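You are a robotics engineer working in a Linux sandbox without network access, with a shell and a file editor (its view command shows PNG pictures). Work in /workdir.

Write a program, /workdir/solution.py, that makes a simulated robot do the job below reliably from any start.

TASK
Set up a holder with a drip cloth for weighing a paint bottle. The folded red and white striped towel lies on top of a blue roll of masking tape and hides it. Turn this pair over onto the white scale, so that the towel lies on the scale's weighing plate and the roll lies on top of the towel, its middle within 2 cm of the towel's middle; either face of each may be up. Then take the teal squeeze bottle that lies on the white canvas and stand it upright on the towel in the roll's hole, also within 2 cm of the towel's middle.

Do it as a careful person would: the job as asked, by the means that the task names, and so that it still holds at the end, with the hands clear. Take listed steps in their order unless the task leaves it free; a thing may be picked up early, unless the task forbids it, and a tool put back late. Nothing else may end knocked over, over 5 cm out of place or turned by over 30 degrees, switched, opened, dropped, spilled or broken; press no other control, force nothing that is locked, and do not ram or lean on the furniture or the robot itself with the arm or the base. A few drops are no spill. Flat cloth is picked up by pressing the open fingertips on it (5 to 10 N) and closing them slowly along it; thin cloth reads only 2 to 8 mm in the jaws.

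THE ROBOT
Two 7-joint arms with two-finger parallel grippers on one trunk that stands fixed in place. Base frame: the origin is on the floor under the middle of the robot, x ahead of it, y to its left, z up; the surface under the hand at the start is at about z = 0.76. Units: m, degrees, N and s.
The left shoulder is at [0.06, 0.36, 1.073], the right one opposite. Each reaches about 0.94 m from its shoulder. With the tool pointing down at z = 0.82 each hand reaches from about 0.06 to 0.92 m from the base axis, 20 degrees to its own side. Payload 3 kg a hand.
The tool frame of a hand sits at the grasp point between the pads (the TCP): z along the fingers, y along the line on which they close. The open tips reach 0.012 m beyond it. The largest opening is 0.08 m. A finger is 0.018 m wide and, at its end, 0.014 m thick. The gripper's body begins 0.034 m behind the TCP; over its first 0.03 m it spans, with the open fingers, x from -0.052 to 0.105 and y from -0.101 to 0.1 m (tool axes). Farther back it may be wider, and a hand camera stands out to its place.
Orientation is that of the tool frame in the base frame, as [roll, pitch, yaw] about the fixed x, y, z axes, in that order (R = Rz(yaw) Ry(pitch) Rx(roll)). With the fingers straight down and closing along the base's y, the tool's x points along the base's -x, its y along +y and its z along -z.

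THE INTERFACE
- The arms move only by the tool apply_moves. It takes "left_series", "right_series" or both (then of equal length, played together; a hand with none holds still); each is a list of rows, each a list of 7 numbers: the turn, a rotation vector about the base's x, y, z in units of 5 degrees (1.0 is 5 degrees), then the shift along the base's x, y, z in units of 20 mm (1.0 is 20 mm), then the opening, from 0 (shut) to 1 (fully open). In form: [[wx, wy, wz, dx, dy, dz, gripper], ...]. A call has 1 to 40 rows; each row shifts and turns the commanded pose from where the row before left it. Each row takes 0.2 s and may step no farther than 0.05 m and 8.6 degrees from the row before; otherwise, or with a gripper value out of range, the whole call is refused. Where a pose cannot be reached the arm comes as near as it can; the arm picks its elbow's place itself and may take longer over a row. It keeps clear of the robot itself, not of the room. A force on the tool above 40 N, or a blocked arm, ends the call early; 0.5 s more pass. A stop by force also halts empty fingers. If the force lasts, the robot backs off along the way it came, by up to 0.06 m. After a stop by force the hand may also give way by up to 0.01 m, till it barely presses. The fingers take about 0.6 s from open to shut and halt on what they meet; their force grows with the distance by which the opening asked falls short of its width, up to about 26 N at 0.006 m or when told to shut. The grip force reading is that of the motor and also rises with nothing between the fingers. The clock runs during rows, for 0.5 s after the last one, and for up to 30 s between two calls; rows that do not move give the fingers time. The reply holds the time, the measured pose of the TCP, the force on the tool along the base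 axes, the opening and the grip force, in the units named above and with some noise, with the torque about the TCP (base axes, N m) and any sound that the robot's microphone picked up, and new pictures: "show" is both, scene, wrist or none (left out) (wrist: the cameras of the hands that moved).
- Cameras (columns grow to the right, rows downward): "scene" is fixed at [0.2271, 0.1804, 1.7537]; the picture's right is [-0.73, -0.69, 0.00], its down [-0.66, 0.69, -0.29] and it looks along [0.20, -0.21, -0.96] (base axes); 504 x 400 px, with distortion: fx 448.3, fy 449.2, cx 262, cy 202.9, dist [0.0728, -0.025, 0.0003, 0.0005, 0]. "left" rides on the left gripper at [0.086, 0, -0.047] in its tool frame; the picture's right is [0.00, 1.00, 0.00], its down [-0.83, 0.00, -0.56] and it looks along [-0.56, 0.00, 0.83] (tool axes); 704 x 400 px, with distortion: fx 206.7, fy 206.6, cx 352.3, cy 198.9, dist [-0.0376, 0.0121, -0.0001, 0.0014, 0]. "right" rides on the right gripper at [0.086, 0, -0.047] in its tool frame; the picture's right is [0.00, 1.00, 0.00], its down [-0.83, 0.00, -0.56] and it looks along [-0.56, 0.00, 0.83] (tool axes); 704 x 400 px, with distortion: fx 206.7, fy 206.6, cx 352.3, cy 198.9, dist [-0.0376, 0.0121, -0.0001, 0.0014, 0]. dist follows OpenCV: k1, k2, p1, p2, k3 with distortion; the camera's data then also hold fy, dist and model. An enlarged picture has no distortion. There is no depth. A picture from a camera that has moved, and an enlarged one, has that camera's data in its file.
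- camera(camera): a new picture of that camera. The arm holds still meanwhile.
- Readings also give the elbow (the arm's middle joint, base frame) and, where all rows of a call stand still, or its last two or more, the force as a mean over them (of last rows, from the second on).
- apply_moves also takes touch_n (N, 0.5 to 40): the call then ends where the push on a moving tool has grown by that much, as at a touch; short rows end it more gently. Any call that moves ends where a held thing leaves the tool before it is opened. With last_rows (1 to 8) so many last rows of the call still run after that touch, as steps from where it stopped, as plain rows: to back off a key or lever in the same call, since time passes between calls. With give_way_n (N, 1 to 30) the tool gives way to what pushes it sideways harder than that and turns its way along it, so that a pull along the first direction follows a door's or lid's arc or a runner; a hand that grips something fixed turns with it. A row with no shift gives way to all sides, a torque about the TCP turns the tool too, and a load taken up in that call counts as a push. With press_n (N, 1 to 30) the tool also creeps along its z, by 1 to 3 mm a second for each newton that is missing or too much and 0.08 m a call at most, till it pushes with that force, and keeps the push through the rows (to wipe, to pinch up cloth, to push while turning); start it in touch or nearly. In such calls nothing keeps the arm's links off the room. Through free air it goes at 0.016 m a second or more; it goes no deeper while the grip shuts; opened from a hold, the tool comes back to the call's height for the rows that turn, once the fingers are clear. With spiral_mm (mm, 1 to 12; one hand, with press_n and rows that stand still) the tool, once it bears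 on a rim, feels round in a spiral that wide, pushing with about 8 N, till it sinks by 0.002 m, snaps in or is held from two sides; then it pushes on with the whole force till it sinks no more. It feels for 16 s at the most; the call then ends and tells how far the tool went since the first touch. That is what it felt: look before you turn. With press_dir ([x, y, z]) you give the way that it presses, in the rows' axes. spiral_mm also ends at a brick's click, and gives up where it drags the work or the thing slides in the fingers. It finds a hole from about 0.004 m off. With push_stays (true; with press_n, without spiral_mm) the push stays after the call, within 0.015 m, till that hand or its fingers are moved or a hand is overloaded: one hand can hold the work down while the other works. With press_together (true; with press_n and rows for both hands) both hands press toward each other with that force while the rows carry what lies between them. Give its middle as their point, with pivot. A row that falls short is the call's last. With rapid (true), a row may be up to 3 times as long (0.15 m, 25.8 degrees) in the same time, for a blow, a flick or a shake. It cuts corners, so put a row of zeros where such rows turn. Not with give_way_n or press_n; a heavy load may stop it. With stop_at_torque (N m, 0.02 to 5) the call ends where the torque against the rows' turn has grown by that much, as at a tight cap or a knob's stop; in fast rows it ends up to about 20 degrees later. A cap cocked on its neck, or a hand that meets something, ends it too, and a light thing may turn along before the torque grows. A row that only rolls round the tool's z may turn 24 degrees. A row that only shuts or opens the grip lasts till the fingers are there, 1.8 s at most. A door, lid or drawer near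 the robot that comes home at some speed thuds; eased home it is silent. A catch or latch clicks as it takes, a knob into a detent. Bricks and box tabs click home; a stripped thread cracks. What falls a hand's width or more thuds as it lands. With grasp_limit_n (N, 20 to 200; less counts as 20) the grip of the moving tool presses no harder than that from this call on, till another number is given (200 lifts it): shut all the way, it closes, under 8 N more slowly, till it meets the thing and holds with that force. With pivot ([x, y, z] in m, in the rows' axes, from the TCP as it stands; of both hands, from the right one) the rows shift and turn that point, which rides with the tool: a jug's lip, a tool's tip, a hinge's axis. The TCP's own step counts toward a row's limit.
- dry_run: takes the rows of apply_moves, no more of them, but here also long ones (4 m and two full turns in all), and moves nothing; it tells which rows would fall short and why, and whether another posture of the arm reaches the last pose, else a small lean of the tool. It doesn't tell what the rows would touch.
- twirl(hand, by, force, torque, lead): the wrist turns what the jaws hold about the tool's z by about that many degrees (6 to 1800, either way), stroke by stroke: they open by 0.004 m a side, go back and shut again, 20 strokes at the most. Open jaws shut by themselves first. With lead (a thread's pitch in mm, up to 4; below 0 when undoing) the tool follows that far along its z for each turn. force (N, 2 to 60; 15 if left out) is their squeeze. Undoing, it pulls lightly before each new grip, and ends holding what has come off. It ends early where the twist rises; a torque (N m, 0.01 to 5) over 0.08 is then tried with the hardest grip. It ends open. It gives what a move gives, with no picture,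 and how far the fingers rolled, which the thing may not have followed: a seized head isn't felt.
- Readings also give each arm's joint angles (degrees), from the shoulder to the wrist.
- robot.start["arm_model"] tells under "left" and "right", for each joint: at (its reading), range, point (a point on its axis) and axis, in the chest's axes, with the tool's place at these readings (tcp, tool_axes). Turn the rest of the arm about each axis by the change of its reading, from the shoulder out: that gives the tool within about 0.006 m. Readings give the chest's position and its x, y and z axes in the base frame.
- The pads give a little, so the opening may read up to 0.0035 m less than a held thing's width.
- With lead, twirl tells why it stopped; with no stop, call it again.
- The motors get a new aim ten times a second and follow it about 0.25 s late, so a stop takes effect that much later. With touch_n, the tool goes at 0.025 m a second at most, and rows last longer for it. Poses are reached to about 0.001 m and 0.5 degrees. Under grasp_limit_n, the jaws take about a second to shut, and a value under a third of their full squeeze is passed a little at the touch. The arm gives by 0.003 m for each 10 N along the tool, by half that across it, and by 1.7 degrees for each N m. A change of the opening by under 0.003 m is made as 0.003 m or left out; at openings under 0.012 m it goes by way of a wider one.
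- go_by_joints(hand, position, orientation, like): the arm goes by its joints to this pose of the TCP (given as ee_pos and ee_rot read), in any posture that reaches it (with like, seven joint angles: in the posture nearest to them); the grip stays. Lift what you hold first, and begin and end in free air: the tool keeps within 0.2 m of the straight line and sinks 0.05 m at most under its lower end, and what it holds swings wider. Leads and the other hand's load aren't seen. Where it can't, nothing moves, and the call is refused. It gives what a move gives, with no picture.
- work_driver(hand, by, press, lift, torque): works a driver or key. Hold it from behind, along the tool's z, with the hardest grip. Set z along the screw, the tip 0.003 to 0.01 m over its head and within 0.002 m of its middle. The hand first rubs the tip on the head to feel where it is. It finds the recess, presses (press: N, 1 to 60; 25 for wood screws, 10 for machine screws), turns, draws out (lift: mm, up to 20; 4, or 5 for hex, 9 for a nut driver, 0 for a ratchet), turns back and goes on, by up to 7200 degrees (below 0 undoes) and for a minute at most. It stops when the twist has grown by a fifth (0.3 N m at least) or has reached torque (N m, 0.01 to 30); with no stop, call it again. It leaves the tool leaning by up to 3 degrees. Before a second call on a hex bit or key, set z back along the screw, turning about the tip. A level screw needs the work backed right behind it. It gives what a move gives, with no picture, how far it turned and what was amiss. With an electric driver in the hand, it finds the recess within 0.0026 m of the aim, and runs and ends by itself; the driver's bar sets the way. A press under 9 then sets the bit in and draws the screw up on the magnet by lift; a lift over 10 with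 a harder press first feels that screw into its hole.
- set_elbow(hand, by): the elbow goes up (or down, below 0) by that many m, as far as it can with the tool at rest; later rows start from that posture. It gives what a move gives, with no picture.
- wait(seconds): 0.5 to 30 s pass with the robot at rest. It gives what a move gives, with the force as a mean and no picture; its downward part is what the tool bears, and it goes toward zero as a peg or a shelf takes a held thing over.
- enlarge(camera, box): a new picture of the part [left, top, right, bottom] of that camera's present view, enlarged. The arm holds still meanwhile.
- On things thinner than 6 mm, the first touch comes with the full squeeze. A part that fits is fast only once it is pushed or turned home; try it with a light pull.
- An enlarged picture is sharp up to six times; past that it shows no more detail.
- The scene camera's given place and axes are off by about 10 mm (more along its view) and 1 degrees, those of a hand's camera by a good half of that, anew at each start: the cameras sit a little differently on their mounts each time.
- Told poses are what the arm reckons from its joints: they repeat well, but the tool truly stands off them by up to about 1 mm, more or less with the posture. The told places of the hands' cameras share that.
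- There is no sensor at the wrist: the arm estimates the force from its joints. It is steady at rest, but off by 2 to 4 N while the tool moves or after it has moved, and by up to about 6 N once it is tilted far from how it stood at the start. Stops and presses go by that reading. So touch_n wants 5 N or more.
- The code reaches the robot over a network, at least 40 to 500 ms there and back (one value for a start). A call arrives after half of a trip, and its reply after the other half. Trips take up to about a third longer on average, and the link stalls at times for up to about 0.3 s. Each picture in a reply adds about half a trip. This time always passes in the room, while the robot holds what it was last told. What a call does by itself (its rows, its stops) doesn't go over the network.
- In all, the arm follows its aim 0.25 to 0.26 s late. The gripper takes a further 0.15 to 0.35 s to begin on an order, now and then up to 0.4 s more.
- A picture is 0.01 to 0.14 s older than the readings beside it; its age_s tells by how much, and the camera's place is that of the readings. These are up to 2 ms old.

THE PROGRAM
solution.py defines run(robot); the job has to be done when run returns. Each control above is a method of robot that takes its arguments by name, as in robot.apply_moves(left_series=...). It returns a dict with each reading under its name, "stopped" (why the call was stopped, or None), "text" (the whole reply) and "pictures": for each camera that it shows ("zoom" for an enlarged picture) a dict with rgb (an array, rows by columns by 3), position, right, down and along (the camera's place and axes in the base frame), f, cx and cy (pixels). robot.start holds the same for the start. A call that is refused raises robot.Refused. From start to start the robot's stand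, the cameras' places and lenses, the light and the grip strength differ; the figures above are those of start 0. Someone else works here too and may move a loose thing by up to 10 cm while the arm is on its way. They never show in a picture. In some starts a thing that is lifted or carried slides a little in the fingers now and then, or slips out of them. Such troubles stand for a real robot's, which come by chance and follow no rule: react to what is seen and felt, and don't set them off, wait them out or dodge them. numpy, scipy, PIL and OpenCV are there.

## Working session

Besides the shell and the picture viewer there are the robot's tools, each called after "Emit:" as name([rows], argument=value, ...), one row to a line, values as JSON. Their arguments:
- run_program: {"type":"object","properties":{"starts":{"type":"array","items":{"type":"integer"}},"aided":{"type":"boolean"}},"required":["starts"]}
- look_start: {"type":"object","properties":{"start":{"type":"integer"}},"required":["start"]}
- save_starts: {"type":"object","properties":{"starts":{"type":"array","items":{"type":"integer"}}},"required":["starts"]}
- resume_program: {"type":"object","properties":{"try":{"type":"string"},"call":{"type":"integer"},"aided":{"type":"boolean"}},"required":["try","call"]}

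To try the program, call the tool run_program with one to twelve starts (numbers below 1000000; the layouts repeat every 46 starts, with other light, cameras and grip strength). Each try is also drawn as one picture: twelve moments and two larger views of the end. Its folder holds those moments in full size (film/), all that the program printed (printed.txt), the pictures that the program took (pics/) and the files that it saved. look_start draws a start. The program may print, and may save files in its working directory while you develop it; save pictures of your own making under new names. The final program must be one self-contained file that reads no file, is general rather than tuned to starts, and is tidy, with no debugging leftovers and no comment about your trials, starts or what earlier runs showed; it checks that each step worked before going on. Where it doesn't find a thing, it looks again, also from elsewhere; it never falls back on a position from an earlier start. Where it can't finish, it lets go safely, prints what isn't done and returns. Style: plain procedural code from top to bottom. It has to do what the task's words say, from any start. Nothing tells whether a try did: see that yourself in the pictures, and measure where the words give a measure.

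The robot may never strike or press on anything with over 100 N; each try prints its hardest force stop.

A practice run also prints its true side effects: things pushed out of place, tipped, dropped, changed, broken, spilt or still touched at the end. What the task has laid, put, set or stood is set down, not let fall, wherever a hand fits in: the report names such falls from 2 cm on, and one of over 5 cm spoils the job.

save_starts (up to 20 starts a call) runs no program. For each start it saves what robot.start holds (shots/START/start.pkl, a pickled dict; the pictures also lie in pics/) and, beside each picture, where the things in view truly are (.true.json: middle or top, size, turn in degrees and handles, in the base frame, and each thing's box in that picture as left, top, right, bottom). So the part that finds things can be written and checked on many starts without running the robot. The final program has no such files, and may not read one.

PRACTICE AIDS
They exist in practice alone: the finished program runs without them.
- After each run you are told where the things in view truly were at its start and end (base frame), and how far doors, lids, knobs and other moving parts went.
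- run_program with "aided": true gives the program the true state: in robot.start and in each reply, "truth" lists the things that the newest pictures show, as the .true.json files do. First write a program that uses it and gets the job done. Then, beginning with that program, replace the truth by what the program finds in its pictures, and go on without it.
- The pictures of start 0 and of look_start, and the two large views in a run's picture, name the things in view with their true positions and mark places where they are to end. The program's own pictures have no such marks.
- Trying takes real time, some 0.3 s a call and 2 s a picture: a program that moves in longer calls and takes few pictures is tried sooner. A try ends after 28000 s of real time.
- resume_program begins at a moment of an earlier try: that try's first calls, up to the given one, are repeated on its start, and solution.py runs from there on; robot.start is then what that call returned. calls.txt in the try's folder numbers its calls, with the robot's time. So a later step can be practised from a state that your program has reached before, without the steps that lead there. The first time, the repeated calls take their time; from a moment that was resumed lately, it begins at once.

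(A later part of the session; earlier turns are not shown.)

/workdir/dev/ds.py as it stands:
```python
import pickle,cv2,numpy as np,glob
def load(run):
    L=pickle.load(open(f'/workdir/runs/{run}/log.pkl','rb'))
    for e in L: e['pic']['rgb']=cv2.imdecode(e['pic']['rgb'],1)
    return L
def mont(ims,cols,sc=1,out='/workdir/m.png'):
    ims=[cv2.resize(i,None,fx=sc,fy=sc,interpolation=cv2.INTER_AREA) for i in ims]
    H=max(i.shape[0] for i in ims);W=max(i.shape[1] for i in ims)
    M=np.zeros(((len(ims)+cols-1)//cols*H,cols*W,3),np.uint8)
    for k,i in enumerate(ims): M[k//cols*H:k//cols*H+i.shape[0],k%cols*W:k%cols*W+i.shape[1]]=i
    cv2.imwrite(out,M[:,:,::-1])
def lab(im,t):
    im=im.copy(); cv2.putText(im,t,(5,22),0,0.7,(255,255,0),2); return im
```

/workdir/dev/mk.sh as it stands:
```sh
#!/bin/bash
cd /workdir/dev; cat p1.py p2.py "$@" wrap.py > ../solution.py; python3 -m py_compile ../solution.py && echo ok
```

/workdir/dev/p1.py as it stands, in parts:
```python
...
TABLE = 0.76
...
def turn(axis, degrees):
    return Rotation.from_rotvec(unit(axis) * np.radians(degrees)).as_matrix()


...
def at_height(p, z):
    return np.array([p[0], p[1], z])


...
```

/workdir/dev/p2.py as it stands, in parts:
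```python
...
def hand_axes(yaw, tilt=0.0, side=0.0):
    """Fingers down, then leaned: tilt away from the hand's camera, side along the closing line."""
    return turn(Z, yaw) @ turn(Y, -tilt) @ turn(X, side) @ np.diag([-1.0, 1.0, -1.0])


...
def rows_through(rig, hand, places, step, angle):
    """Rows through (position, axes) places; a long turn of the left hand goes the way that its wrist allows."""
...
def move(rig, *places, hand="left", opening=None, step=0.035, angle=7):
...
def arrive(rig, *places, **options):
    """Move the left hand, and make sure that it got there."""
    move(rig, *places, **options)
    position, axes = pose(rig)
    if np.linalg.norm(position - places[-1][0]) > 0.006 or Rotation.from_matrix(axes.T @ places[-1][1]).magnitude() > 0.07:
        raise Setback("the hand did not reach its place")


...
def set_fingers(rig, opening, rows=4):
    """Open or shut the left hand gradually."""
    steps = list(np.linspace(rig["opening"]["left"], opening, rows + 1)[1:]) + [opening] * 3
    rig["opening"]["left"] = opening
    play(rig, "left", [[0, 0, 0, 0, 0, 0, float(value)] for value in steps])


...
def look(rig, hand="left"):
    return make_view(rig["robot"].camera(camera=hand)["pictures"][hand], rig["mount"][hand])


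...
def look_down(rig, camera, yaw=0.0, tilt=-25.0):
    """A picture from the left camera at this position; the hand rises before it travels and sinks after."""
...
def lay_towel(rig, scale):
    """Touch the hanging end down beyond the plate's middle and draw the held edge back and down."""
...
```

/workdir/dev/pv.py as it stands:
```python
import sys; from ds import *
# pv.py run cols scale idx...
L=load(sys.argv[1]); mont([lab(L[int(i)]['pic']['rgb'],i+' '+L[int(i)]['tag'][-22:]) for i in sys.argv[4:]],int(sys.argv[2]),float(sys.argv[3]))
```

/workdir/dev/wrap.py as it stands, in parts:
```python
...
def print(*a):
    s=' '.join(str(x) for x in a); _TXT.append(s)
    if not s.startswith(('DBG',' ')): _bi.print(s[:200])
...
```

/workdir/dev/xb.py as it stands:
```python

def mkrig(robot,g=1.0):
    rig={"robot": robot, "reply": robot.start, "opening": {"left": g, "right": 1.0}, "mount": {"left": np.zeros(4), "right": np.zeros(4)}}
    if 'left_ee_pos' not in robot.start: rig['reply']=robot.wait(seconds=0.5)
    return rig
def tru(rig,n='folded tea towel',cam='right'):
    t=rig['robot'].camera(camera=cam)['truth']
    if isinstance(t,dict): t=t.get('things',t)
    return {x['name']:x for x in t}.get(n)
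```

Emit:
resume_program(try="016_start15", call=60, aided=true)

```text
start 15: the program ran to its end; ended at 119 s after 42 calls; force stops 0; side effects: teal bottle is still touched; picture: runs/023_start15/film.png
truly, at the start (base frame, m): folded tea towel middle [0.35, 0.15, 0.793], turned -90.0 degrees; white paint scale pan top [0.365, -0.102, 0.778], turned 0.0 degrees; teal paint bottle middle [0.774, 0.092, 0.87], turned -91.0 degrees; dark blue paint bottle middle [0.776, -0.09, 0.87], turned -92.0 degrees; green paint bottle middle [0.773, -0.041, 0.87], turned -91.0 degrees; dark blue paint bottle cap middle [0.833, -0.092, 0.87], turned -92.0 degrees; dark blue paint bottle nozzle middle [0.851, -0.093, 0.87], turned to 0.0 degrees (shut 0.0, open 180.0); cream paint bottle middle [0.774, 0.003, 0.87], turned -91.0 degrees; green paint bottle cap middle [0.83, -0.042, 0.87], turned -91.0 degrees; green paint bottle nozzle middle [0.848, -0.042, 0.87], turned to 0.0 degrees (shut 0.0, open 180.0); cream paint bottle cap middle [0.831, 0.002, 0.87], turned -91.0 degrees; cream paint bottle nozzle middle [0.85, 0.002, 0.87], turned to 0.0 degrees (shut 0.0, open 180.0); canvas middle [0.85, 0.0, 0.83], turned -90.0 degrees; stand cup middle [0.738, -0.425, 0.786], turned -10.0 degrees; white paint scale tare button middle [0.414, -0.199, 0.779], slid to -0.0 (shut 0.0, open 0.002); teal paint bottle cap middle [0.831, 0.091, 0.87], turned -91.0 degrees
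truly, at the end (base frame, m): folded tea towel middle [0.368, -0.101, 0.786], turned -92.0 degrees; white paint scale pan top [0.365, -0.102, 0.778], turned 0.0 degrees; masking tape middle [0.365, -0.101, 0.807], turned -91.0 degrees; teal paint bottle middle [0.5, 0.127, 0.91], turned -100.0 degrees; teal paint bottle cap middle [0.501, 0.127, 0.967], turned -100.0 degrees; paint cup middle [0.66, -0.575, 0.816], turned -70.0 degrees; cream paint bottle middle [0.774, 0.003, 0.87], turned -91.0 degrees; green paint bottle middle [0.773, -0.041, 0.87], turned -91.0 degrees; white paint scale middle [0.365, -0.12, 0.769], turned 0.0 degrees; dark blue paint bottle middle [0.776, -0.09, 0.87], turned -92.0 degrees; stand cup middle [0.738, -0.425, 0.786], turned -10.0 degrees; cream paint bottle cap middle [0.831, 0.002, 0.87], turned -91.0 degrees; paint stirrer middle [0.68, -0.665, 0.762], turned -8.0 degrees; white paint scale tare button middle [0.414, -0.199, 0.779], slid to -0.0 (shut 0.0, open 0.002); cream paint bottle nozzle middle [0.85, 0.002, 0.87], turned to 0.0 degrees (shut 0.0, open 180.0); green paint bottle cap middle [0.83, -0.042, 0.87], turned -91.0 degrees
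truly, parts that move: dark blue paint bottle nozzle turns from 0 (shut) to 180 (open) degrees: 0 at the start, 0 to 0 on the way, 0 at the end; green paint bottle nozzle turns from 0 (shut) to 180 (open) degrees: 0 at the start, 0 to 0 on the way, 0 at the end; cream paint bottle nozzle turns from 0 (shut) to 180 (open) degrees: 0 at the start, 0 to 0 on the way, 0 at the end; white paint scale tare button slides from 0 (shut) to 2 (open) mm: -0 at the start, -0 to -0 on the way, -0 at the end; teal paint bottle nozzle turns from 0 (shut) to 180 (open) degrees: 0 at the start, 0 to 0 on the way, 0 at the end
```

```bash
cd /workdir; cut -c1-330 runs/023_start15/log.txt
```

```text
    TRUE towel [ 368 -101  786  -92    0]
    TRUE bottle [ 500  127  910 -100    0]
    TRUE scale [ 365 -120  769    0    0]
DBG [133.6, -7.7, -101.6, 153.3, -149.3, 50.3, -20.5] [0.1588, 0.3471, 1.384] [-0.065, -0.4361, 1.3649] [0.3614, -0.3111, 0.9771]
DBG 0 [0.365, -0.101] -190 left hand would fall short: row 1, 2 (row 1: joint 1, 5 at its end (1 is at the shoulder); short by 0.011 m and 0.0 degrees; another posture of the arm reaches the last pose)
DBG 0 [0.365, -0.101] -205 every row is in reach
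DBG 0 [0.365, -0.101] -220 every row is in reach
DBG 0 [0.365, -0.101] -235 left hand would fall short: row 1, 2 (row 1: joint 5 at its end (1 is at the shoulder); short by 0.1 m and 17.0 degrees; no clear posture reaches the last pose from here; it does with the tool turned by [3.0, -4.0, 14.0] degrees about the base axes)
DBG 0 [0.365, -0.101] -175 left hand would fall short: row 1, 2 (row 1: joint 1, 5 at its end (1 is at the shoulder); short by 0.052 m and 2.0 degrees; another posture of the arm reaches the last pose)
DBG 0 [0.3, -0.16] -190 left hand would fall short: row 1, 2 (row 1: joint 1, 5 at its end (1 is at the shoulder); short by 0.095 m and 0.0 degrees; another posture of the arm reaches the last pose)
DBG 0 [0.3, -0.16] -205 left hand would fall short: row 1, 2 (row 1: joint 1, 5 at its end (1 is at the shoulder); short by 0.052 m and 2.0 degrees; another posture of the arm reaches the last pose)
DBG 0 [0.3, -0.16] -220 left hand would fall short: row 1, 2 (row 1: joint 1, 5 at its end (1 is at the shoulder); short by 0.006 m and 0.0 degrees; another posture of the arm reaches the last pose)
DBG 0 [0.3, -0.16] -235 left hand would fall short: row 2 (row 2: joint 1, 5 at its end (1 is at the shoulder); short by 0.054 m and 0.0 degrees; another posture of the arm reaches the last pose)
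DBG 0 [0.3, -0.16] -175 left hand would fall short: row 1, 2 (row 1: joint 1, 5 at its end (1 is at the shoulder); short by 0.127 m and 5.0 degrees; another posture of the arm reaches the last pose)
DBG 0 [0.36, -0.2] -190 left hand would fall short: row 1, 2 (row 1: joint 1, 5 at its end (1 is at the shoulder); short by 0.102 m and 0.0 degrees; another posture of the arm reaches the last pose)
DBG 0 [0.36, -0.2] -205 left hand would fall short: row 1, 2 (row 1: joint 1, 5 at its end (1 is at the shoulder); short by 0.064 m and 3.0 degrees; another posture of the arm reaches the last pose)
DBG 0 [0.36, -0.2] -220 left hand would fall short: row 1, 2 (row 1: joint 1, 5 at its end (1 is at the shoulder); short by 0.023 m and 2.0 degrees; another posture of the arm reaches the last pose)
DBG 0 [0.36, -0.2] -235 left hand would fall short: row 1, 2 (row 1: joint 1, 5 at its end (1 is at the shoulder); short by 0.012 m and 2.0 degrees; no clear posture reaches the last pose from here; it does with the tool turned by [-7.0, -9.0, 10.0] degrees about the base axes)
DBG 0 [0.36, -0.2] -175 left hand would fall short: row 1, 2 (row 1: joint 1, 5 at its end (1 is at the shoulder); short by 0.134 m and 6.0 degrees; another posture of the arm reaches the last pose)
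DBG 0 [0.28, -0.1] -190 left hand would fall short: row 1, 2 (row 1: joint 1, 5 at its end (1 is at the shoulder); short by 0.056 m and 0.0 degrees; another posture of the arm reaches the last pose)
DBG 0 [0.28, -0.1] -205 left hand would fall short: row 1, 2 (row 1: joint 1, 5 at its end (1 is at the shoulder); short by 0.008 m and 0.0 degrees; another posture of the arm reaches the last pose)
DBG 0 [0.28, -0.1] -220 every row is in reach
DBG 0 [0.28, -0.1] -235 every row is in reach
DBG 0 [0.28, -0.1] -175 left hand would fall short: row 1, 2 (row 1: joint 1, 2, 5 at its end (1 is at the shoulder); short by 0.092 m and 4.0 degrees; another posture of the arm reaches the last pose)
  #21 t117 r  [ 459 -501  999] F [0 0 0] gap 80.1/0 
DBG 1 [0.365, -0.101] -190 left hand would fall short: row 1, 2 (row 1: joint 1, 5 at its end (1 is at the shoulder); short by 0.011 m and 0.0 degrees; another posture of the arm reaches the last pose)
DBG 1 [0.365, -0.101] -205 every row is in reach
DBG 1 [0.365, -0.101] -220 every row is in reach
DBG 1 [0.365, -0.101] -235 left hand would fall short: row 1, 2 (row 1: joint 5 at its end (1 is at the shoulder); short by 0.099 m and 17.0 degrees; no clear posture reaches the last pose from here; it does with the tool turned by [3.0, -4.0, 14.0] degrees about the base axes)
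DBG 1 [0.365, -0.101] -175 left hand would fall short: row 1, 2 (row 1: joint 1, 5 at its end (1 is at the shoulder); short by 0.052 m and 4.0 degrees; another posture of the arm reaches the last pose)
DBG 1 [0.3, -0.16] -190 left hand would fall short: row 1, 2 (row 1: joint 1, 5 at its end (1 is at the shoulder); short by 0.095 m and 0.0 degrees; another posture of the arm reaches the last pose)
DBG 1 [0.3, -0.16] -205 left hand would fall short: row 1, 2 (row 1: joint 1, 5 at its end (1 is at the shoulder); short by 0.052 m and 2.0 degrees; another posture of the arm reaches the last pose)
DBG 1 [0.3, -0.16] -220 left hand would fall short: row 1, 2 (row 1: joint 1, 5 at its end (1 is at the shoulder); short by 0.006 m and 0.0 degrees; another posture of the arm reaches the last pose)
DBG 1 [0.3, -0.16] -235 left hand would fall short: row 2 (row 2: joint 1, 5 at its end (1 is at the shoulder); short by 0.053 m and 0.0 degrees; another posture of the arm reaches the last pose)
DBG 1 [0.3, -0.16] -175 left hand would fall short: row 1, 2 (row 1: joint 1, 5 at its end (1 is at the shoulder); short by 0.127 m and 5.0 degrees; another posture of the arm reaches the last pose)
DBG 1 [0.36, -0.2] -190 left hand would fall short: row 1, 2 (row 1: joint 1, 5 at its end (1 is at the shoulder); short by 0.102 m and 0.0 degrees; another posture of the arm reaches the last pose)
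DBG 1 [0.36, -0.2] -205 left hand would fall short: row 1, 2 (row 1: joint 1, 5 at its end (1 is at the shoulder); short by 0.064 m and 3.0 degrees; another posture of the arm reaches the last pose)
DBG 1 [0.36, -0.2] -220 left hand would fall short: row 1, 2 (row 1: joint 1, 5 at its end (1 is at the shoulder); short by 0.023 m and 2.0 degrees; another posture of the arm reaches the last pose)
DBG 1 [0.36, -0.2] -235 left hand would fall short: row 1, 2 (row 1: joint 1, 5 at its end (1 is at the shoulder); short by 0.012 m and 2.0 degrees; no clear posture reaches the last pose from here; it does with the tool turned by [-7.0, -9.0, 10.0] degrees about the base axes)
DBG 1 [0.36, -0.2] -175 left hand would fall short: row 1, 2 (row 1: joint 1, 5 at its end (1 is at the shoulder); short by 0.134 m and 6.0 degrees; another posture of the arm reaches the last pose)
DBG 1 [0.28, -0.1] -190 left hand would fall short: row 1, 2 (row 1: joint 1, 5 at its end (1 is at the shoulder); short by 0.056 m and 0.0 degrees; another posture of the arm reaches the last pose)
DBG 1 [0.28, -0.1] -205 left hand would fall short: row 1, 2 (row 1: joint 1, 5 at its end (1 is at the shoulder); short by 0.008 m and 0.0 degrees; another posture of the arm reaches the last pose)
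DBG 1 [0.28, -0.1] -220 every row is in reach
DBG 1 [0.28, -0.1] -235 every row is in reach
DBG 1 [0.28, -0.1] -175 left hand would fall short: row 1, 2 (row 1: joint 1, 2, 5 at its end (1 is at the shoulder); short by 0.092 m and 4.0 degrees; another posture of the arm reaches the last pose)
  #42 t119 r  [ 460 -500 1000] F [-1 -1  0] gap 80.1/0 
```

```bash
cd /workdir; cut -c1-200 runs/016_start22/log.txt | head -60; echo; cut -c1-200 runs/017_start22/log.txt | head; cat runs/016_start22/calls.txt | sed -n 10,22p | cut -c1-200; ls runs/016_start22 runs/016_start22/film
```

```text
    TRUE towel [450 150 793 -90   0]
    TRUE bottle [874  92 870 -91  90]
    TRUE scale [ 465 -120  769    0    0]
  #1 t2 r calibrate [ 470 -281 1017] F [2 0 3] gap 80.0 
  #2 pic0 right calibrate
    TRUE roll [450 150 772 -90   0]
  #3 t6 l calibrate [ 471   80 1016] F [0 1 0] gap 80.0 
  #4 pic1 left calibrate
  #5 t8 l search/look_down [ 478   50 1021] F [1 0 0] gap 80.0 
  #6 pic2 left search/look_down
  #7 t12 r post_watcher [ 465 -314  976] F [ 0 -1  0] gap 80.0 
  #8 t14 l inspect_scale/look_down [523 -80 999] F [ 0  1 -1] gap 80.0 
  #9 pic3 left inspect_scale/look_down
DBG scale {'middle': array([ 0.4666, -0.1018,  0.778 ]), 'yaw': -1.5, 'score': 1.5} towel (array([0.4467, 0.1498, 0.7921]), 0.0012785818492695097) roll None
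  #10 t18 l scoop_towel/look_closely/look_down [504 150 923] F [0 1 0] gap 80.0 
  #11 pic4 left scoop_towel/look_closely/look_down
  #12 t21 l scoop_towel [448 233 892] F [ 1  1 -2] gap 80.0 
  #13 pic5 left scoop_towel
DBG via (array([ 0.0016, -0.0006, -0.0012]), 0.0023204161440108445)
  #14 t23 l scoop_towel [448 233 811] F [ 2  0 -1] gap 80.0 
  #15 pic6 left scoop_towel
  #16 t25 l scoop_towel [449 197 813] F [ 2  0 -1] gap 80.0 
  #17 t34 l scoop_towel/set_fingers [449 197 814] F [2 0 1] gap 18.3 
  #18 t37 l scoop_towel [449 168 944] F [ 1  1 -2] gap 9.0 stopped in row 11 (left hand): the held thing left the tool; the commanded pose is now the measured one
Setback: the left arm was stopped: stopped in row 11 (left hand): the held thing left the tool; the commanded pose is now the measured one
  #19 t46 l let_go/feel_down [449 169 904] F [ 2  1 -2] gap 0.0 
  #20 t54 l let_go/feel_down [449 169 864] F [ 2  0 -1] gap 0.0 
  #21 t62 l let_go/feel_down [450 169 831] F [1 0 0] gap 0.0 stopped in row 35 (left hand): the force on the tool changed by as much as was asked; the commanded pose now lies on the row's line, as far
  #22 t65 l let_go/set_fingers [449 168 833] F [1 0 5] gap 24.6 
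  #23 t67 l let_go [449 199 858] F [ 1  0 -2] gap 24.8 
  #24 t69 l let_go/unwind [ 480  200 1130] F [ 1  0 -2] gap 24.8 
  #25 t71 l let_go/unwind [ 480  200 1130] F [ 0  0 -1] gap 24.8 
  #26 t76 l inspect_scale/look_down [525 -82 999] F [ 0  0 -2] gap 80.0 
  #27 pic7 left inspect_scale/look_down
    TRUE towel [447 203 780 -88  10]
DBG scale {'middle': array([ 0.4657, -0.1022,  0.778 ]), 'yaw': -1.0, 'score': 1.5} towel (array([0.4456, 0.2044, 0.7854]), 0.014504693184531845) roll None
  #28 t80 l scoop_towel/look_closely/look_down [504 204 917] F [1 1 0] gap 80.0 
  #29 pic8 left scoop_towel/look_closely/look_down
  #30 t83 l scoop_towel [448 278 893] F [ 0  0 -1] gap 80.0 
  #31 pic9 left scoop_towel
DBG via (array([-0.0097,  0.0028,  0.0016]), 0.003724450065138273)
  #32 t85 l scoop_towel [448 277 811] F [ 1  1 -2] gap 80.0 stopped in row 4 (left hand): the force on the tool passed its limit at 40 N (the readings are from after the stop); the commanded pose is n
Setback: the left arm was stopped: stopped in row 4 (left hand): the force on the tool passed its limit at 40 N (the readings are from after the stop); the commanded pose is now the measured one
  #33 t87 l let_go/set_fingers [448 277 811] F [ 1  1 -2] gap 80.0 
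  #34 t89 l let_go [447 308 837] F [ 2  0 -2] gap 80.0 
  #35 t92 l let_go/unwind [ 480  201 1130] F [ 2  0 -1] gap 80.0 
  #36 t94 l let_go/unwind [ 480  200 1130] F [-1  0  0] gap 80.0 
  #37 t98 l inspect_scale/look_down [523 -82 998] F [-1  1  0] gap 80.0 
  #38 pic10 left inspect_scale/look_down
DBG scale {'middle': array([ 0.4657, -0.1022,  0.778 ]), 'yaw': -1.0, 'score': 1.5} towel (array([0.4454, 0.2055, 0.7856]), 0.014759169491742332) roll None
  #39 t102 l scoop_towel/look_closely/look_down [503 205 917] F [-1  2 -1] gap 80.0 
  #40 pic11 left scoop_towel/look_closely/look_down
  #41 t104 l scoop_towel [448 280 892] F [ 0  0 -1] gap 80.0 
  #42 pic12 left scoop_towel
DBG via (array([-0.0103,  0.0012,  0.0016]), 0.003807380999898539)
  #43 t106 l scoop_towel [446 280 812] F [ 1  0 -2] gap 80.0 
  #44 pic13 left scoop_towel
  #45 t109 l scoop_towel [448 244 812] F [ 1  1 -2] gap 80.0 
  #46 t112 l scoop_towel/set_fingers [448 244 812] F [ 1  1 -2] gap 0.0 
Setback: the towel is not in the fingers (gap 0 mm)

    TRUE towel [451 128 803 -90   8]
    TRUE bottle [874  92 870 -91  90]
    TRUE scale [ 465 -120  769    0    0]
  #1 t36 r  [449 -39 941] F [ 0  0 -1] gap 80.0/0 
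  #2 pic0 left 
    TRUE roll [450 147 772 -90   0]
  #3 pic1 right 
  #4 t39 l  [448 194 826] F [ 1  0 -1] gap 16.8/44 
  #5 pic2 left 
    TRUE towel [450 128 797 -90   1]
10 17.8 s apply_moves
11 18.1 s camera
12 20.8 s apply_moves
13 21.1 s camera
14 22.8 s apply_moves
15 23.0 s camera
16 24.9 s apply_moves
17 33.8 s apply_moves
18 36.9 s apply_moves
19 45.6 s apply_moves
20 54.3 s apply_moves
21 62.0 s apply_moves
22 65.4 s apply_moves
runs/016_start22:
calls.txt
film
film.png
log.pkl
log.txt
pics
printed.txt
solution.py

runs/016_start22/film:
00_0s.png
01_12s.png
02_34s.png
03_54s.png
04_69s.png
05_89s.png
06_102s.png
07_125s.png
08_140s.png
09_157s.png
10_193s.png
11_207s.png
```

View /workdir/runs/016_start22/film.png

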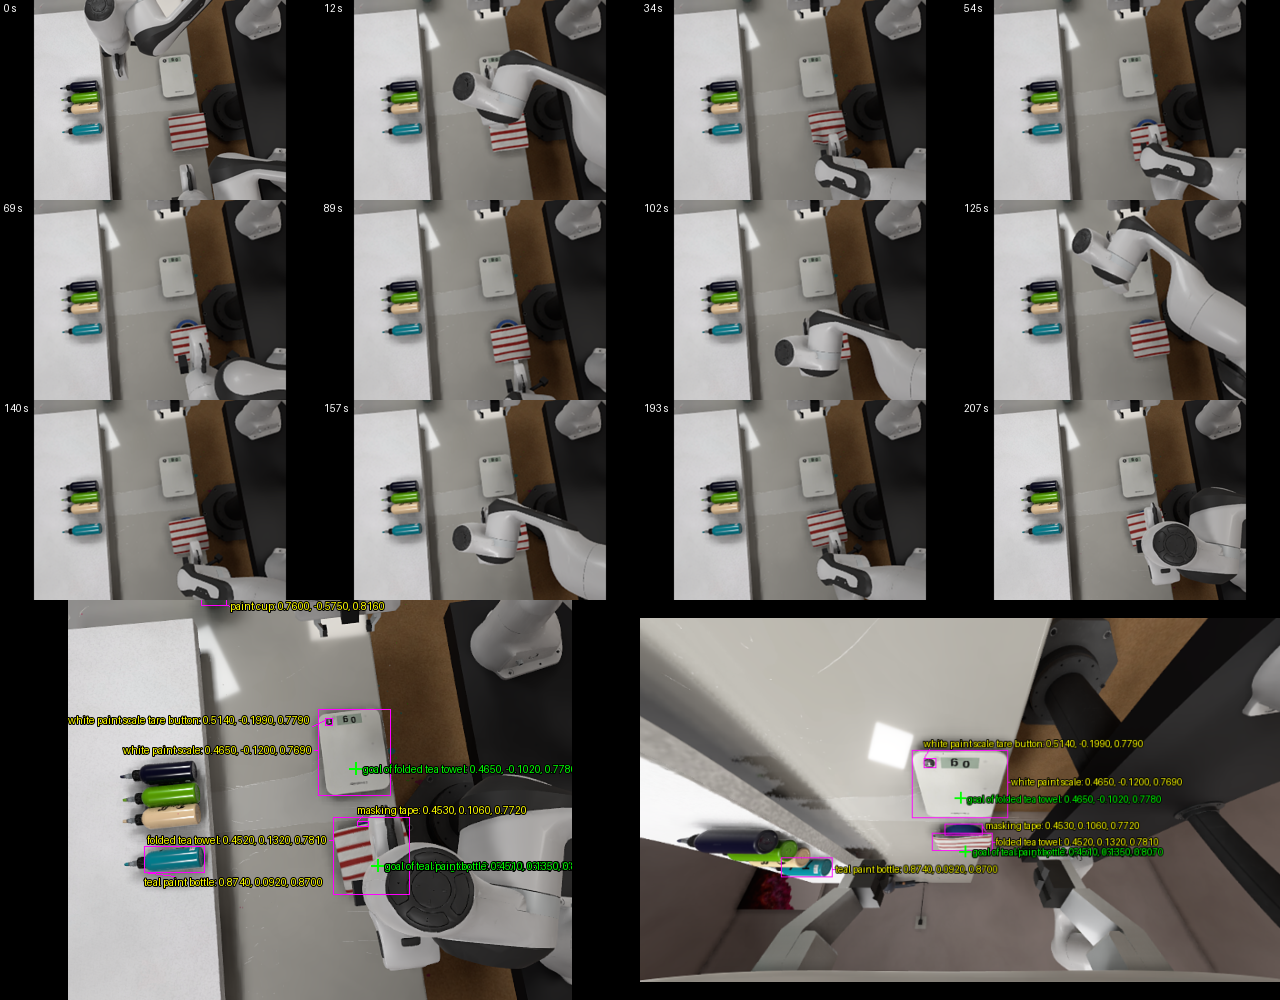

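```bash
cd /workdir/dev; cat x4.py; python3 - <<'EOF'
from ds import *
ims=[]
for s in range(5):
    L=load('021_start%d'%s)
    for e in L[-3:]: ims.append(lab(e['pic']['rgb'][:,100:604].copy(),'%d %s'%(s,e['cam'])))
mont(ims,3,0.75)
EOF
for s in 0 1 2 3 4; do grep -E "TRUE (towel|roll)|mount" ../runs/021_start$s/log.txt | tail -4; done
```

```text
def run(robot):
    rig=mkrig(robot,1)
    t=tru(rig,cam='scene'); 
    calibrate(rig, "right", [(0.42, -0.28)]); calibrate(rig, "left", [(0.42, 0.08)])
    print('DBG mount',rig['mount']['left'].tolist())
    scale = search(rig, see_scale, OVERVIEWS); post_watcher(rig, scale)
    scale, view = inspect_scale(rig, scale); towel = see_towel(view, 0.79)
    key=(round((towel['middle'][0]-0.4)/0.05),round((towel['middle'][1]-0.15)/0.05))
    frac={(-1,0):0.2,(0,1):0.4,(1,0):0.6,(0,-1):0.8,(0,0):1.0}[key]
    scoop_towel(rig,towel)
    p,a=pose(rig); q=scale['middle']+[0,-0.036,0.167]
    rows=rows_between((p,a),(q,a),0,0.02,7); k=max(1,int(len(rows)*frac)-2)
    play(rig,'left',rows[:k]+[r[:6]+[0.5] for r in rows[k:k+3]]); rig['opening']['left']=0.5
    rig['reply']=robot.wait(seconds=1)
    move(rig,shifted(rig,0.05*Z)); scale, view = inspect_scale(rig, scale)
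    c=np.array(tru(rig,cam='left')['centre'])
    for d in ([0,0,0.24],[0.04,0.07,0.24],[0.04,-0.07,0.24]): look_down(rig,at_height(c,0.78)+d)
    rig['reply']=robot.wait(seconds=0.5)
    TRUE towel [350 150 793 -90   0]
    TRUE roll [350 150 772 -90   0]
DBG mount [0.004668235586198697, -0.001255940333971535, -0.001111531106801858, -0.45561645297198633]
    TRUE towel [347 116 780 -89   2]
    TRUE towel [400 200 793 -90   0]
    TRUE roll [400 200 772 -90   0]
DBG mount [-0.0026366887058011292, 0.000542986030311679, 0.004934500259555677, 0.317313869897181]
    TRUE towel [404 100 790 -91  14]
    TRUE towel [450 150 793 -90   0]
    TRUE roll [450 150 772 -90   0]
DBG mount [-0.0008694259849464334, -0.0013109205188353984, 0.0052892652965595005, 0.24664668767234915]
    TRUE towel [457   7 777 -91  20]
    TRUE roll [400 100 772 -90   0]
DBG mount [-0.004375843840445935, 0.0019648037520333707, 0.00418908641226283, 0.22527471614943073]
    TRUE towel [412 -96 777 -89   0]
    TRUE roll [400  97 772 -90   0]
    TRUE towel [400 150 793 -90   0]
    TRUE roll [400 150 772 -90   0]
DBG mount [-0.005304039250403891, 0.0017584172217688342, 0.008709020080230584, 0.4808251151416308]
    TRUE towel [ 412 -114  786  -89    0]
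```

View /workdir/m.png

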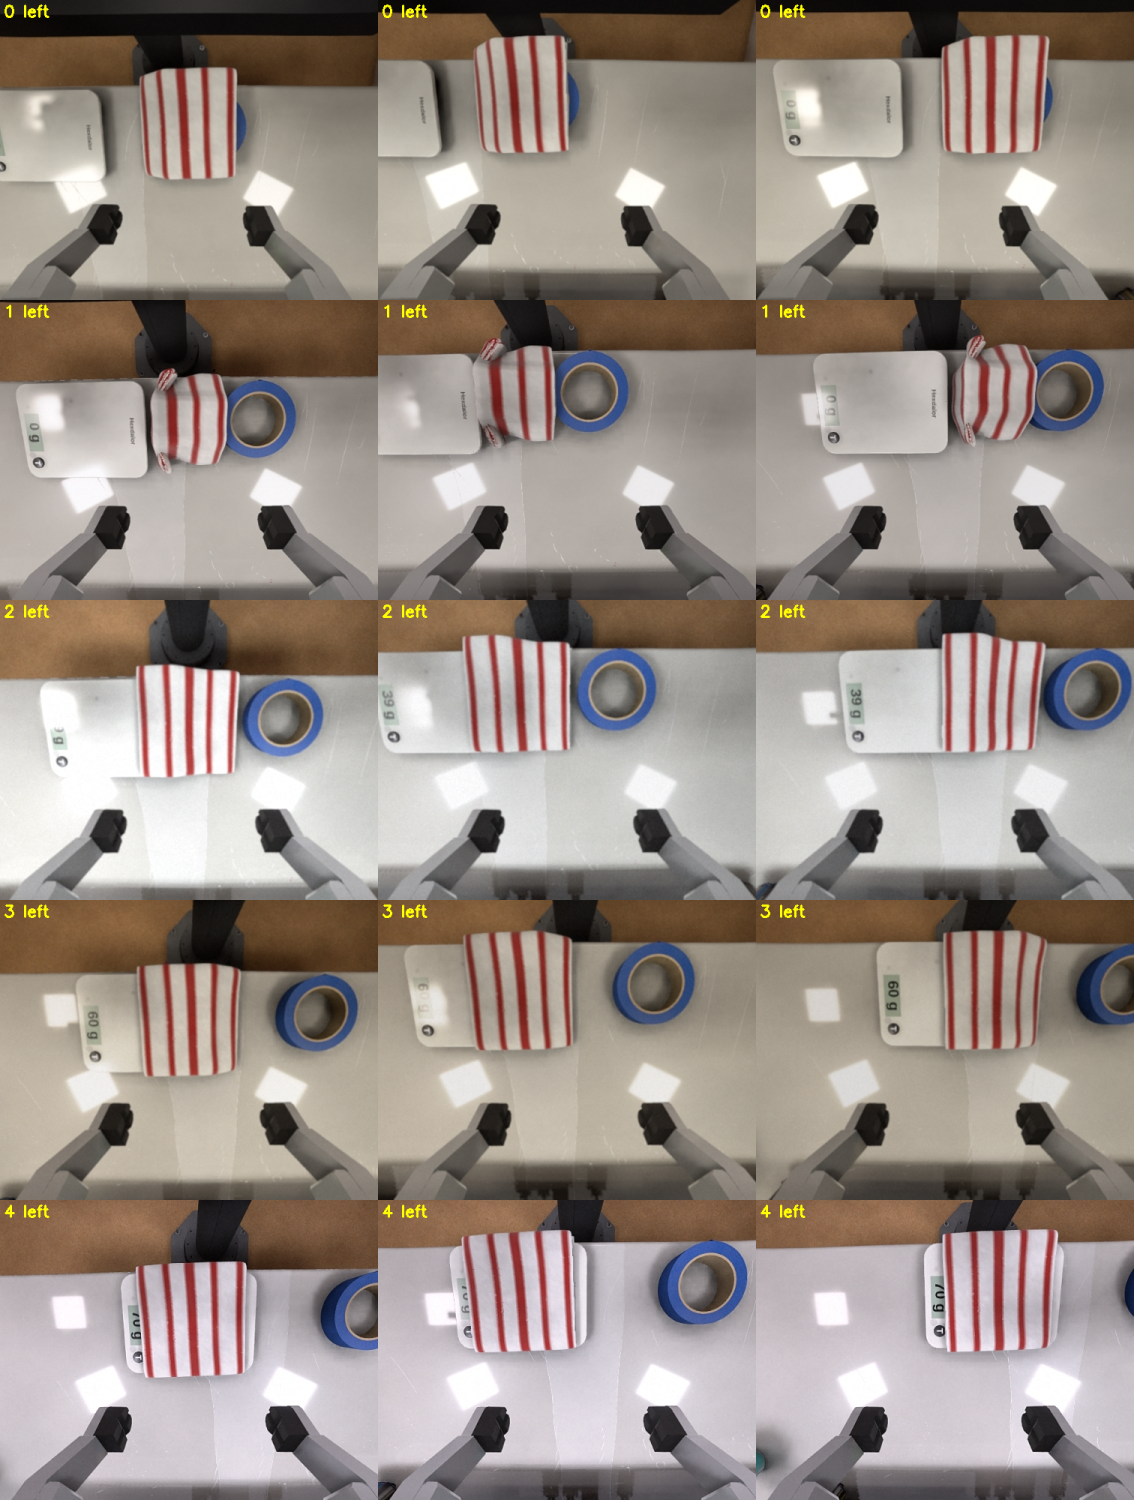

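```bash
cd /workdir/dev; cat > x7.py <<'EOF'

def dry(rig,*places):
    r=rig['robot'].dry_run(left_series=rows_through(rig,'left',places,0.5,60))
    return r['text'][:230].replace('\n',' | ')
def scoop(rig,edge,yaw,s=50,low=0.763):
    sr=np.radians(s); outward, axes = turn(Z, yaw) @ Y, hand_axes(yaw, 0, -s)
    grasp=at_height(edge,low+0.054*np.sin(sr)+0.012*np.cos(sr))-0.03*outward
    arrive(rig,(grasp+0.04*outward+0.08*Z,axes),opening=1); arrive(rig,(grasp+0.04*outward,axes)); look(rig); arrive(rig,(grasp,axes),step=0.01); look(rig)
    set_fingers(rig,0,rows=5); look(rig)
    move(rig, (at_height(grasp - 0.01 * outward, TABLE + 0.11), axes),(at_height(grasp - 0.03 * outward, TABLE + 0.185), axes), step=0.015); look(rig,'right')
def run(robot):
    rig=mkrig(robot,1)
    for y in (-0.03,0.05,0.12,0.22):
      for x in (0.255,0.305):
        for yaw,s in ((90,45),(90,30),(60,45)):
            t=np.array([x,y,0.78]); a=hand_axes(yaw,0,-s)
            print('DBG',x,y,yaw,s,dry(rig,(t+[0,0,0.15],hand_axes(yaw)),(t+[-0.035,0,0.06],a),(t+[-0.035,0,0],a),(t,a)))
    c=np.array(tru(rig)['centre']); P=np.array(tru(rig,'white paint scale pan')['top'])
    scoop(rig,c+0.082*X+0.02*Y,-90,50,0.764)
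    lay_towel(rig,{'middle':P-0.02*X,'yaw':0}); look_down(rig,P+0.3*Z)
EOF
./mk.sh xb.py x7.py
```

```text
ok
```

Emit:
resume_program(try="021_start0", call=32, aided=true)

```text
start 0: the program ran to its end; ended at 93 s after 47 calls; force stops 0; side effects: none; picture: runs/024_start0/film.png
truly, at the start (base frame, m): folded tea towel middle [0.35, 0.15, 0.793], turned -90.0 degrees; white paint scale pan top [0.365, -0.102, 0.778], turned 0.0 degrees; teal paint bottle middle [0.774, 0.092, 0.87], turned -91.0 degrees; white paint scale middle [0.365, -0.12, 0.769], turned 0.0 degrees; white paint scale tare button middle [0.413, -0.199, 0.779], slid to -0.0 (shut 0.0, open 0.002); green paint bottle middle [0.773, -0.041, 0.87], turned -91.0 degrees; dark blue paint bottle middle [0.776, -0.091, 0.87], turned -92.0 degrees; cream paint bottle middle [0.774, 0.003, 0.87], turned -91.0 degrees; stand cup middle [0.738, 0.423, 0.786], turned -80.0 degrees; green paint bottle cap middle [0.83, -0.042, 0.87], turned -91.0 degrees; dark blue paint bottle cap middle [0.833, -0.092, 0.87], turned -92.0 degrees; cream paint bottle cap middle [0.831, 0.002, 0.87], turned -91.0 degrees; green paint bottle nozzle middle [0.848, -0.043, 0.87], turned to 0.0 degrees (shut 0.0, open 180.0); dark blue paint bottle nozzle middle [0.851, -0.093, 0.87], turned to 0.0 degrees (shut 0.0, open 180.0); cream paint bottle nozzle middle [0.85, 0.002, 0.87], turned to 0.0 degrees (shut 0.0, open 180.0); teal paint bottle cap middle [0.831, 0.091, 0.87], turned -91.0 degrees
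truly, at the end (base frame, m): folded tea towel middle [0.391, -0.107, 0.786], turned 3.0 degrees; white paint scale pan top [0.365, -0.102, 0.778], turned 0.0 degrees; masking tape middle [0.35, 0.15, 0.772], turned -90.0 degrees; teal paint bottle middle [0.774, 0.092, 0.87], turned -91.0 degrees; white paint scale middle [0.365, -0.12, 0.769], turned 0.0 degrees; white paint scale tare button middle [0.413, -0.199, 0.779], slid to -0.0 (shut 0.0, open 0.002); dark blue paint bottle middle [0.776, -0.091, 0.87], turned -92.0 degrees; green paint bottle middle [0.773, -0.041, 0.87], turned -91.0 degrees; cream paint bottle middle [0.774, 0.003, 0.87], turned -91.0 degrees; paint cup middle [0.66, -0.575, 0.816], turned -70.0 degrees; stand cup middle [0.737, -0.425, 0.786], turned -10.0 degrees; dark blue paint bottle cap middle [0.833, -0.092, 0.87], turned -92.0 degrees; green paint bottle cap middle [0.83, -0.042, 0.87], turned -91.0 degrees; cream paint bottle cap middle [0.831, 0.002, 0.87], turned -91.0 degrees; dark blue paint bottle nozzle middle [0.851, -0.093, 0.87], turned to 0.0 degrees (shut 0.0, open 180.0); green paint bottle nozzle middle [0.848, -0.043, 0.87], turned to 0.0 degrees (shut 0.0, open 180.0)
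truly, parts that move: white paint scale tare button slides from 0 (shut) to 2 (open) mm: -0 at the start, -0 to -0 on the way, -0 at the end; green paint bottle nozzle turns from 0 (shut) to 180 (open) degrees: 0 at the start, 0 to 0 on the way, 0 at the end; dark blue paint bottle nozzle turns from 0 (shut) to 180 (open) degrees: 0 at the start, 0 to 0 on the way, 0 at the end; cream paint bottle nozzle turns from 0 (shut) to 180 (open) degrees: 0 at the start, 0 to 0 on the way, 0 at the end; teal paint bottle nozzle turns from 0 (shut) to 180 (open) degrees: 0 at the start, 0 to 0 on the way, 0 at the end
```

```bash
cd /workdir/dev; cut -c1-260 ../runs/024_start0/log.txt; python3 pv.py 024_start0 3 0.6 2 3 4 5 7
```

```text
    TRUE towel [347 116 780 -89   2]
    TRUE bottle [774  92 870 -91  90]
    TRUE scale [ 365 -120  769    0    0]
DBG 0.255 -0.03 90 45 left hand would fall short: row 3, 4, 5 (row 3: the arm would meet the robot's body; short by 0.043 m and 20.0 degrees; no clear posture reaches the last pose from here; it does with the tool turned by [-7.0, 11.0, -7.0] degrees a
DBG 0.255 -0.03 90 30 left hand would fall short: row 3, 4, 5 (row 3: the arm would meet the robot's body; short by 0.023 m and 7.0 degrees; another posture of the arm reaches the last pose)
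DBG 0.255 -0.03 60 45 left hand would fall short: row 4, 5 (row 4: joint 6, 7 at its end (1 is at the shoulder); short by 0.042 m and 1.0 degrees; no clear posture reaches the last pose from here; it does with the tool turned by [-1.0, 13.0, -7.0] degr
DBG 0.305 -0.03 90 45 left hand would fall short: row 3, 4, 5 (row 3: joint 2, 7 at its end (1 is at the shoulder); short by 0.014 m and 6.0 degrees; another posture of the arm reaches the last pose)
DBG 0.305 -0.03 90 30 left hand would fall short: row 4, 5 (row 4: the arm would meet the robot's body; short by 0.054 m and 0.0 degrees; another posture of the arm reaches the last pose)
DBG 0.305 -0.03 60 45 every row is in reach
DBG 0.255 0.05 90 45 left hand would fall short: row 3, 4, 5 (row 3: joint 7 at its end (1 is at the shoulder); short by 0.027 m and 13.0 degrees; no clear posture reaches the last pose from here; it does with the tool turned by [-7.0, 11.0, -7.0] deg
DBG 0.255 0.05 90 30 every row is in reach
DBG 0.255 0.05 60 45 left hand would fall short: row 4, 5 (row 4: the arm would meet the robot's body; short by 0.006 m and 0.0 degrees; no clear posture reaches the last pose from here; it does with the tool turned by [-1.0, 13.0, -7.0] degrees about
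DBG 0.305 0.05 90 45 every row is in reach
DBG 0.305 0.05 90 30 every row is in reach
DBG 0.305 0.05 60 45 every row is in reach
DBG 0.255 0.12 90 45 left hand would fall short: row 3, 4, 5 (row 3: joint 4, 7 at its end (1 is at the shoulder); short by 0.023 m and 11.0 degrees; no clear posture reaches the last pose from here; it does with the tool turned by [-7.0, 11.0, -7.0] 
DBG 0.255 0.12 90 30 every row is in reach
DBG 0.255 0.12 60 45 left hand would fall short: row 3, 4, 5 (row 3: joint 4 at its end (1 is at the shoulder); short by 0.065 m and 30.0 degrees; no clear posture reaches the last pose from here; it does with the tool turned by [-1.0, 13.0, -7.0] deg
DBG 0.305 0.12 90 45 every row is in reach
DBG 0.305 0.12 90 30 every row is in reach
DBG 0.305 0.12 60 45 every row is in reach
DBG 0.255 0.22 90 45 left hand would fall short: row 2, 3, 4, 5 (row 2: joint 2, 4 at its end (1 is at the shoulder); short by 0.007 m and 2.0 degrees; no clear posture reaches the last pose from here; it does with the tool turned by [-7.0, 11.0, -7.0
DBG 0.255 0.22 90 30 left hand would fall short: row 2, 3, 4, 5 (row 2: joint 2, 4 at its end (1 is at the shoulder); short by 0.007 m and 2.0 degrees; another posture of the arm reaches the last pose)
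DBG 0.255 0.22 60 45 left hand would fall short: row 2, 3, 4, 5 (row 2: joint 2, 4 at its end (1 is at the shoulder); short by 0.006 m and 1.0 degrees; no clear posture reaches the last pose from here; it does with the tool turned by [-2.0, 26.0, -15.
DBG 0.305 0.22 90 45 left hand would fall short: row 3, 4, 5 (row 3: joint 4 at its end (1 is at the shoulder); short by 0.082 m and 38.0 degrees; another posture of the arm reaches the last pose)
DBG 0.305 0.22 90 30 left hand would fall short: row 3, 4, 5 (row 3: joint 4 at its end (1 is at the shoulder); short by 0.078 m and 24.0 degrees; another posture of the arm reaches the last pose)
DBG 0.305 0.22 60 45 left hand would fall short: row 3, 4, 5 (row 3: joint 4 at its end (1 is at the shoulder); short by 0.084 m and 39.0 degrees; no clear posture reaches the last pose from here; it does with the tool turned by [-9.0, 5.0, -11.0] deg
  #25 pic0 right tru
  #26 pic1 right tru
  #27 t60 l scoop [438 136 892] F [-1 -2  0] gap 79.9/0 
  #28 t62 l scoop [440 136 813] F [ 0  1 -1] gap 79.9/0 
  #29 pic2 left scoop
    TRUE roll [350 150 772 -90   0]
  #30 t64 l scoop [399 136 813] F [ 0  0 -1] gap 79.9/0 
  #31 pic3 left scoop
  #32 t67 l scoop/set_fingers [399 136 813] F [0 0 0] gap 20.1/25 
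  #33 pic4 left scoop
    TRUE towel [329 113 788 -87   5]
  #34 t71 l scoop [369 136 945] F [ 2  0 -2] gap 17.5/26 
  #35 pic5 right scoop
    TRUE towel [311 116 898 -87  15]
  #36 t75 l lay_towel [ 346 -138  945] F [ 0 -1  0] gap 17.2/25 
  #37 pic6 right lay_towel/follow_scale
    TRUE towel [ 364 -196  897    3   15]
  #38 t76 r lay_towel/follow_scale/post_watcher [ 367 -318  976] F [-2  1 -1] gap 79.9/0 
  #39 pic7 right lay_towel/follow_scale
  #40 t78 l lay_towel [ 368 -141  945] F [ 2 -1 -2] gap 17.2/25 
  #41 pic8 right lay_towel/follow_scale
    TRUE towel [ 387 -199  897    3   15]
  #42 t84 l lay_towel [366 -45 823] F [1 0 0] gap 17.2/24 
  #43 t86 l lay_towel/set_fingers [366 -45 823] F [1 0 0] gap 40.3/0 
  #44 t88 l lay_towel [367 -18 820] F [ 0 -1  0] gap 40.3/0 
  #45 t90 l lay_towel [366  10 904] F [ 0 -2 -1] gap 40.3/0 
  #46 t93 l look_down [ 423 -101  998] F [0 0 0] gap 79.9/0 
  #47 pic9 left look_down
    TRUE towel [ 391 -107  786    3    0]
```

View /workdir/m.png

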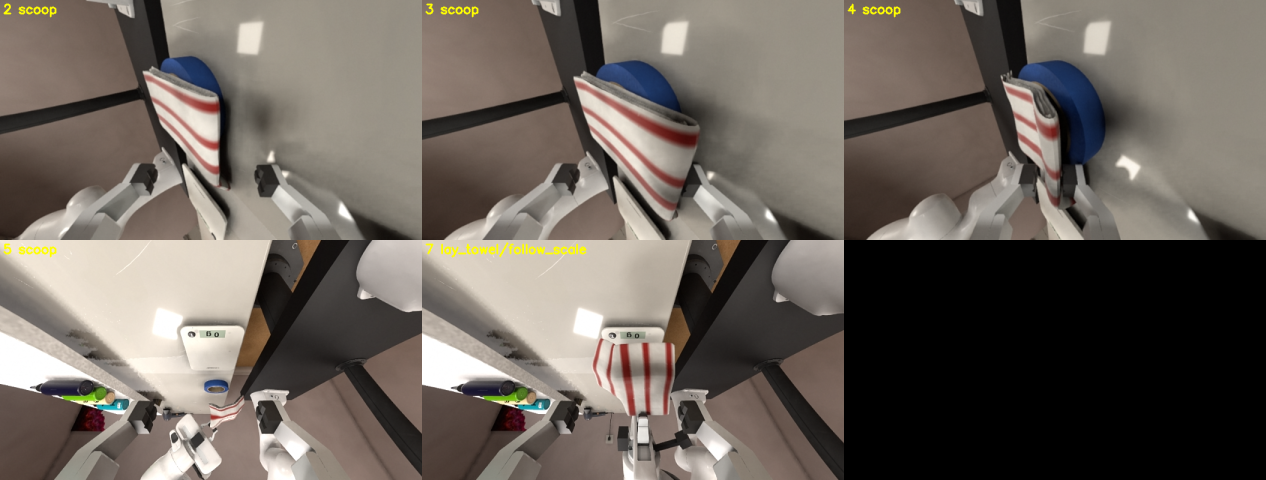

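```bash
cd /workdir/dev; cat > ik.py <<'EOF'
import pickle,numpy as np
from scipy.spatial.transform import Rotation as R
from scipy.optimize import least_squares
exec(open('p1.py').read()); exec(open('p2.py').read())
S=pickle.load(open('/workdir/shots/0/start.pkl','rb')); M=S['arm_model']['left']
if __name__=='__main__': print({k:(v if k!='joints' else None) for k,v in M.items()} if isinstance(M,dict) else M)
EOF
python3 ik.py; python3 -c "
import pickle;S=pickle.load(open('/workdir/shots/0/start.pkl','rb'));print(S['arm_model']['left'])"; grep -h "stand_bottle " ../runs/0{10,11,12,13}_start*/log.txt 2>/dev/null | tail -12 | cut -c1-200
```

```text
{'at': [4.84, -15.55, 4.09, 139.83, 1.32, 55.71, 8.05], 'range': [[-164.0, 164.0], [-99.0, 99.0], [-164.0, 164.0], [6.0, 174.0], [-164.0, 164.0], [-33.0, 179.0], [-209.0, 119.0]], 'point': [[0.06, 0.36, 0.0], [0.06, 0.36, 0.0], [-0.0244, 0.3671, 0.3044], [0.0541, 0.3546, 0.3265], [0.4139, 0.3019, 0.1782], [0.4139, 0.3019, 0.1782], [0.501, 0.2896, 0.0712]], 'axis': [[0.0, 0.0, -1.0], [0.0844, 0.9964, 0.0], [0.2672, -0.0226, -0.9634], [0.1526, 0.9881, 0.0191], [-0.8179, 0.1154, 0.5636], [0.1398, 0.9902, 0.0001], [0.0002, -0.0001, 1.0]], 'slides': [False, False, False, False, False, False, False], 'tcp': [0.501, 0.2896, -0.0288], 'tool_axes': [[-1.0, -0.0001, 0.0002], [-0.0001, 1.0, 0.0001], [-0.0002, 0.0001, -1.0]]}
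{'at': [4.84, -15.55, 4.09, 139.83, 1.32, 55.71, 8.05], 'range': [[-164.0, 164.0], [-99.0, 99.0], [-164.0, 164.0], [6.0, 174.0], [-164.0, 164.0], [-33.0, 179.0], [-209.0, 119.0]], 'point': [[0.06, 0.36, 0.0], [0.06, 0.36, 0.0], [-0.0244, 0.3671, 0.3044], [0.0541, 0.3546, 0.3265], [0.4139, 0.3019, 0.1782], [0.4139, 0.3019, 0.1782], [0.501, 0.2896, 0.0712]], 'axis': [[0.0, 0.0, -1.0], [0.0844, 0.9964, 0.0], [0.2672, -0.0226, -0.9634], [0.1526, 0.9881, 0.0191], [-0.8179, 0.1154, 0.5636], [0.1398, 0.9902, 0.0001], [0.0002, -0.0001, 1.0]], 'slides': [False, False, False, False, False, False, False], 'tcp': [0.501, 0.2896, -0.0288], 'tool_axes': [[-1.0, -0.0001, 0.0002], [-0.0001, 1.0, 0.0001], [-0.0002, 0.0001, -1.0]]}
```

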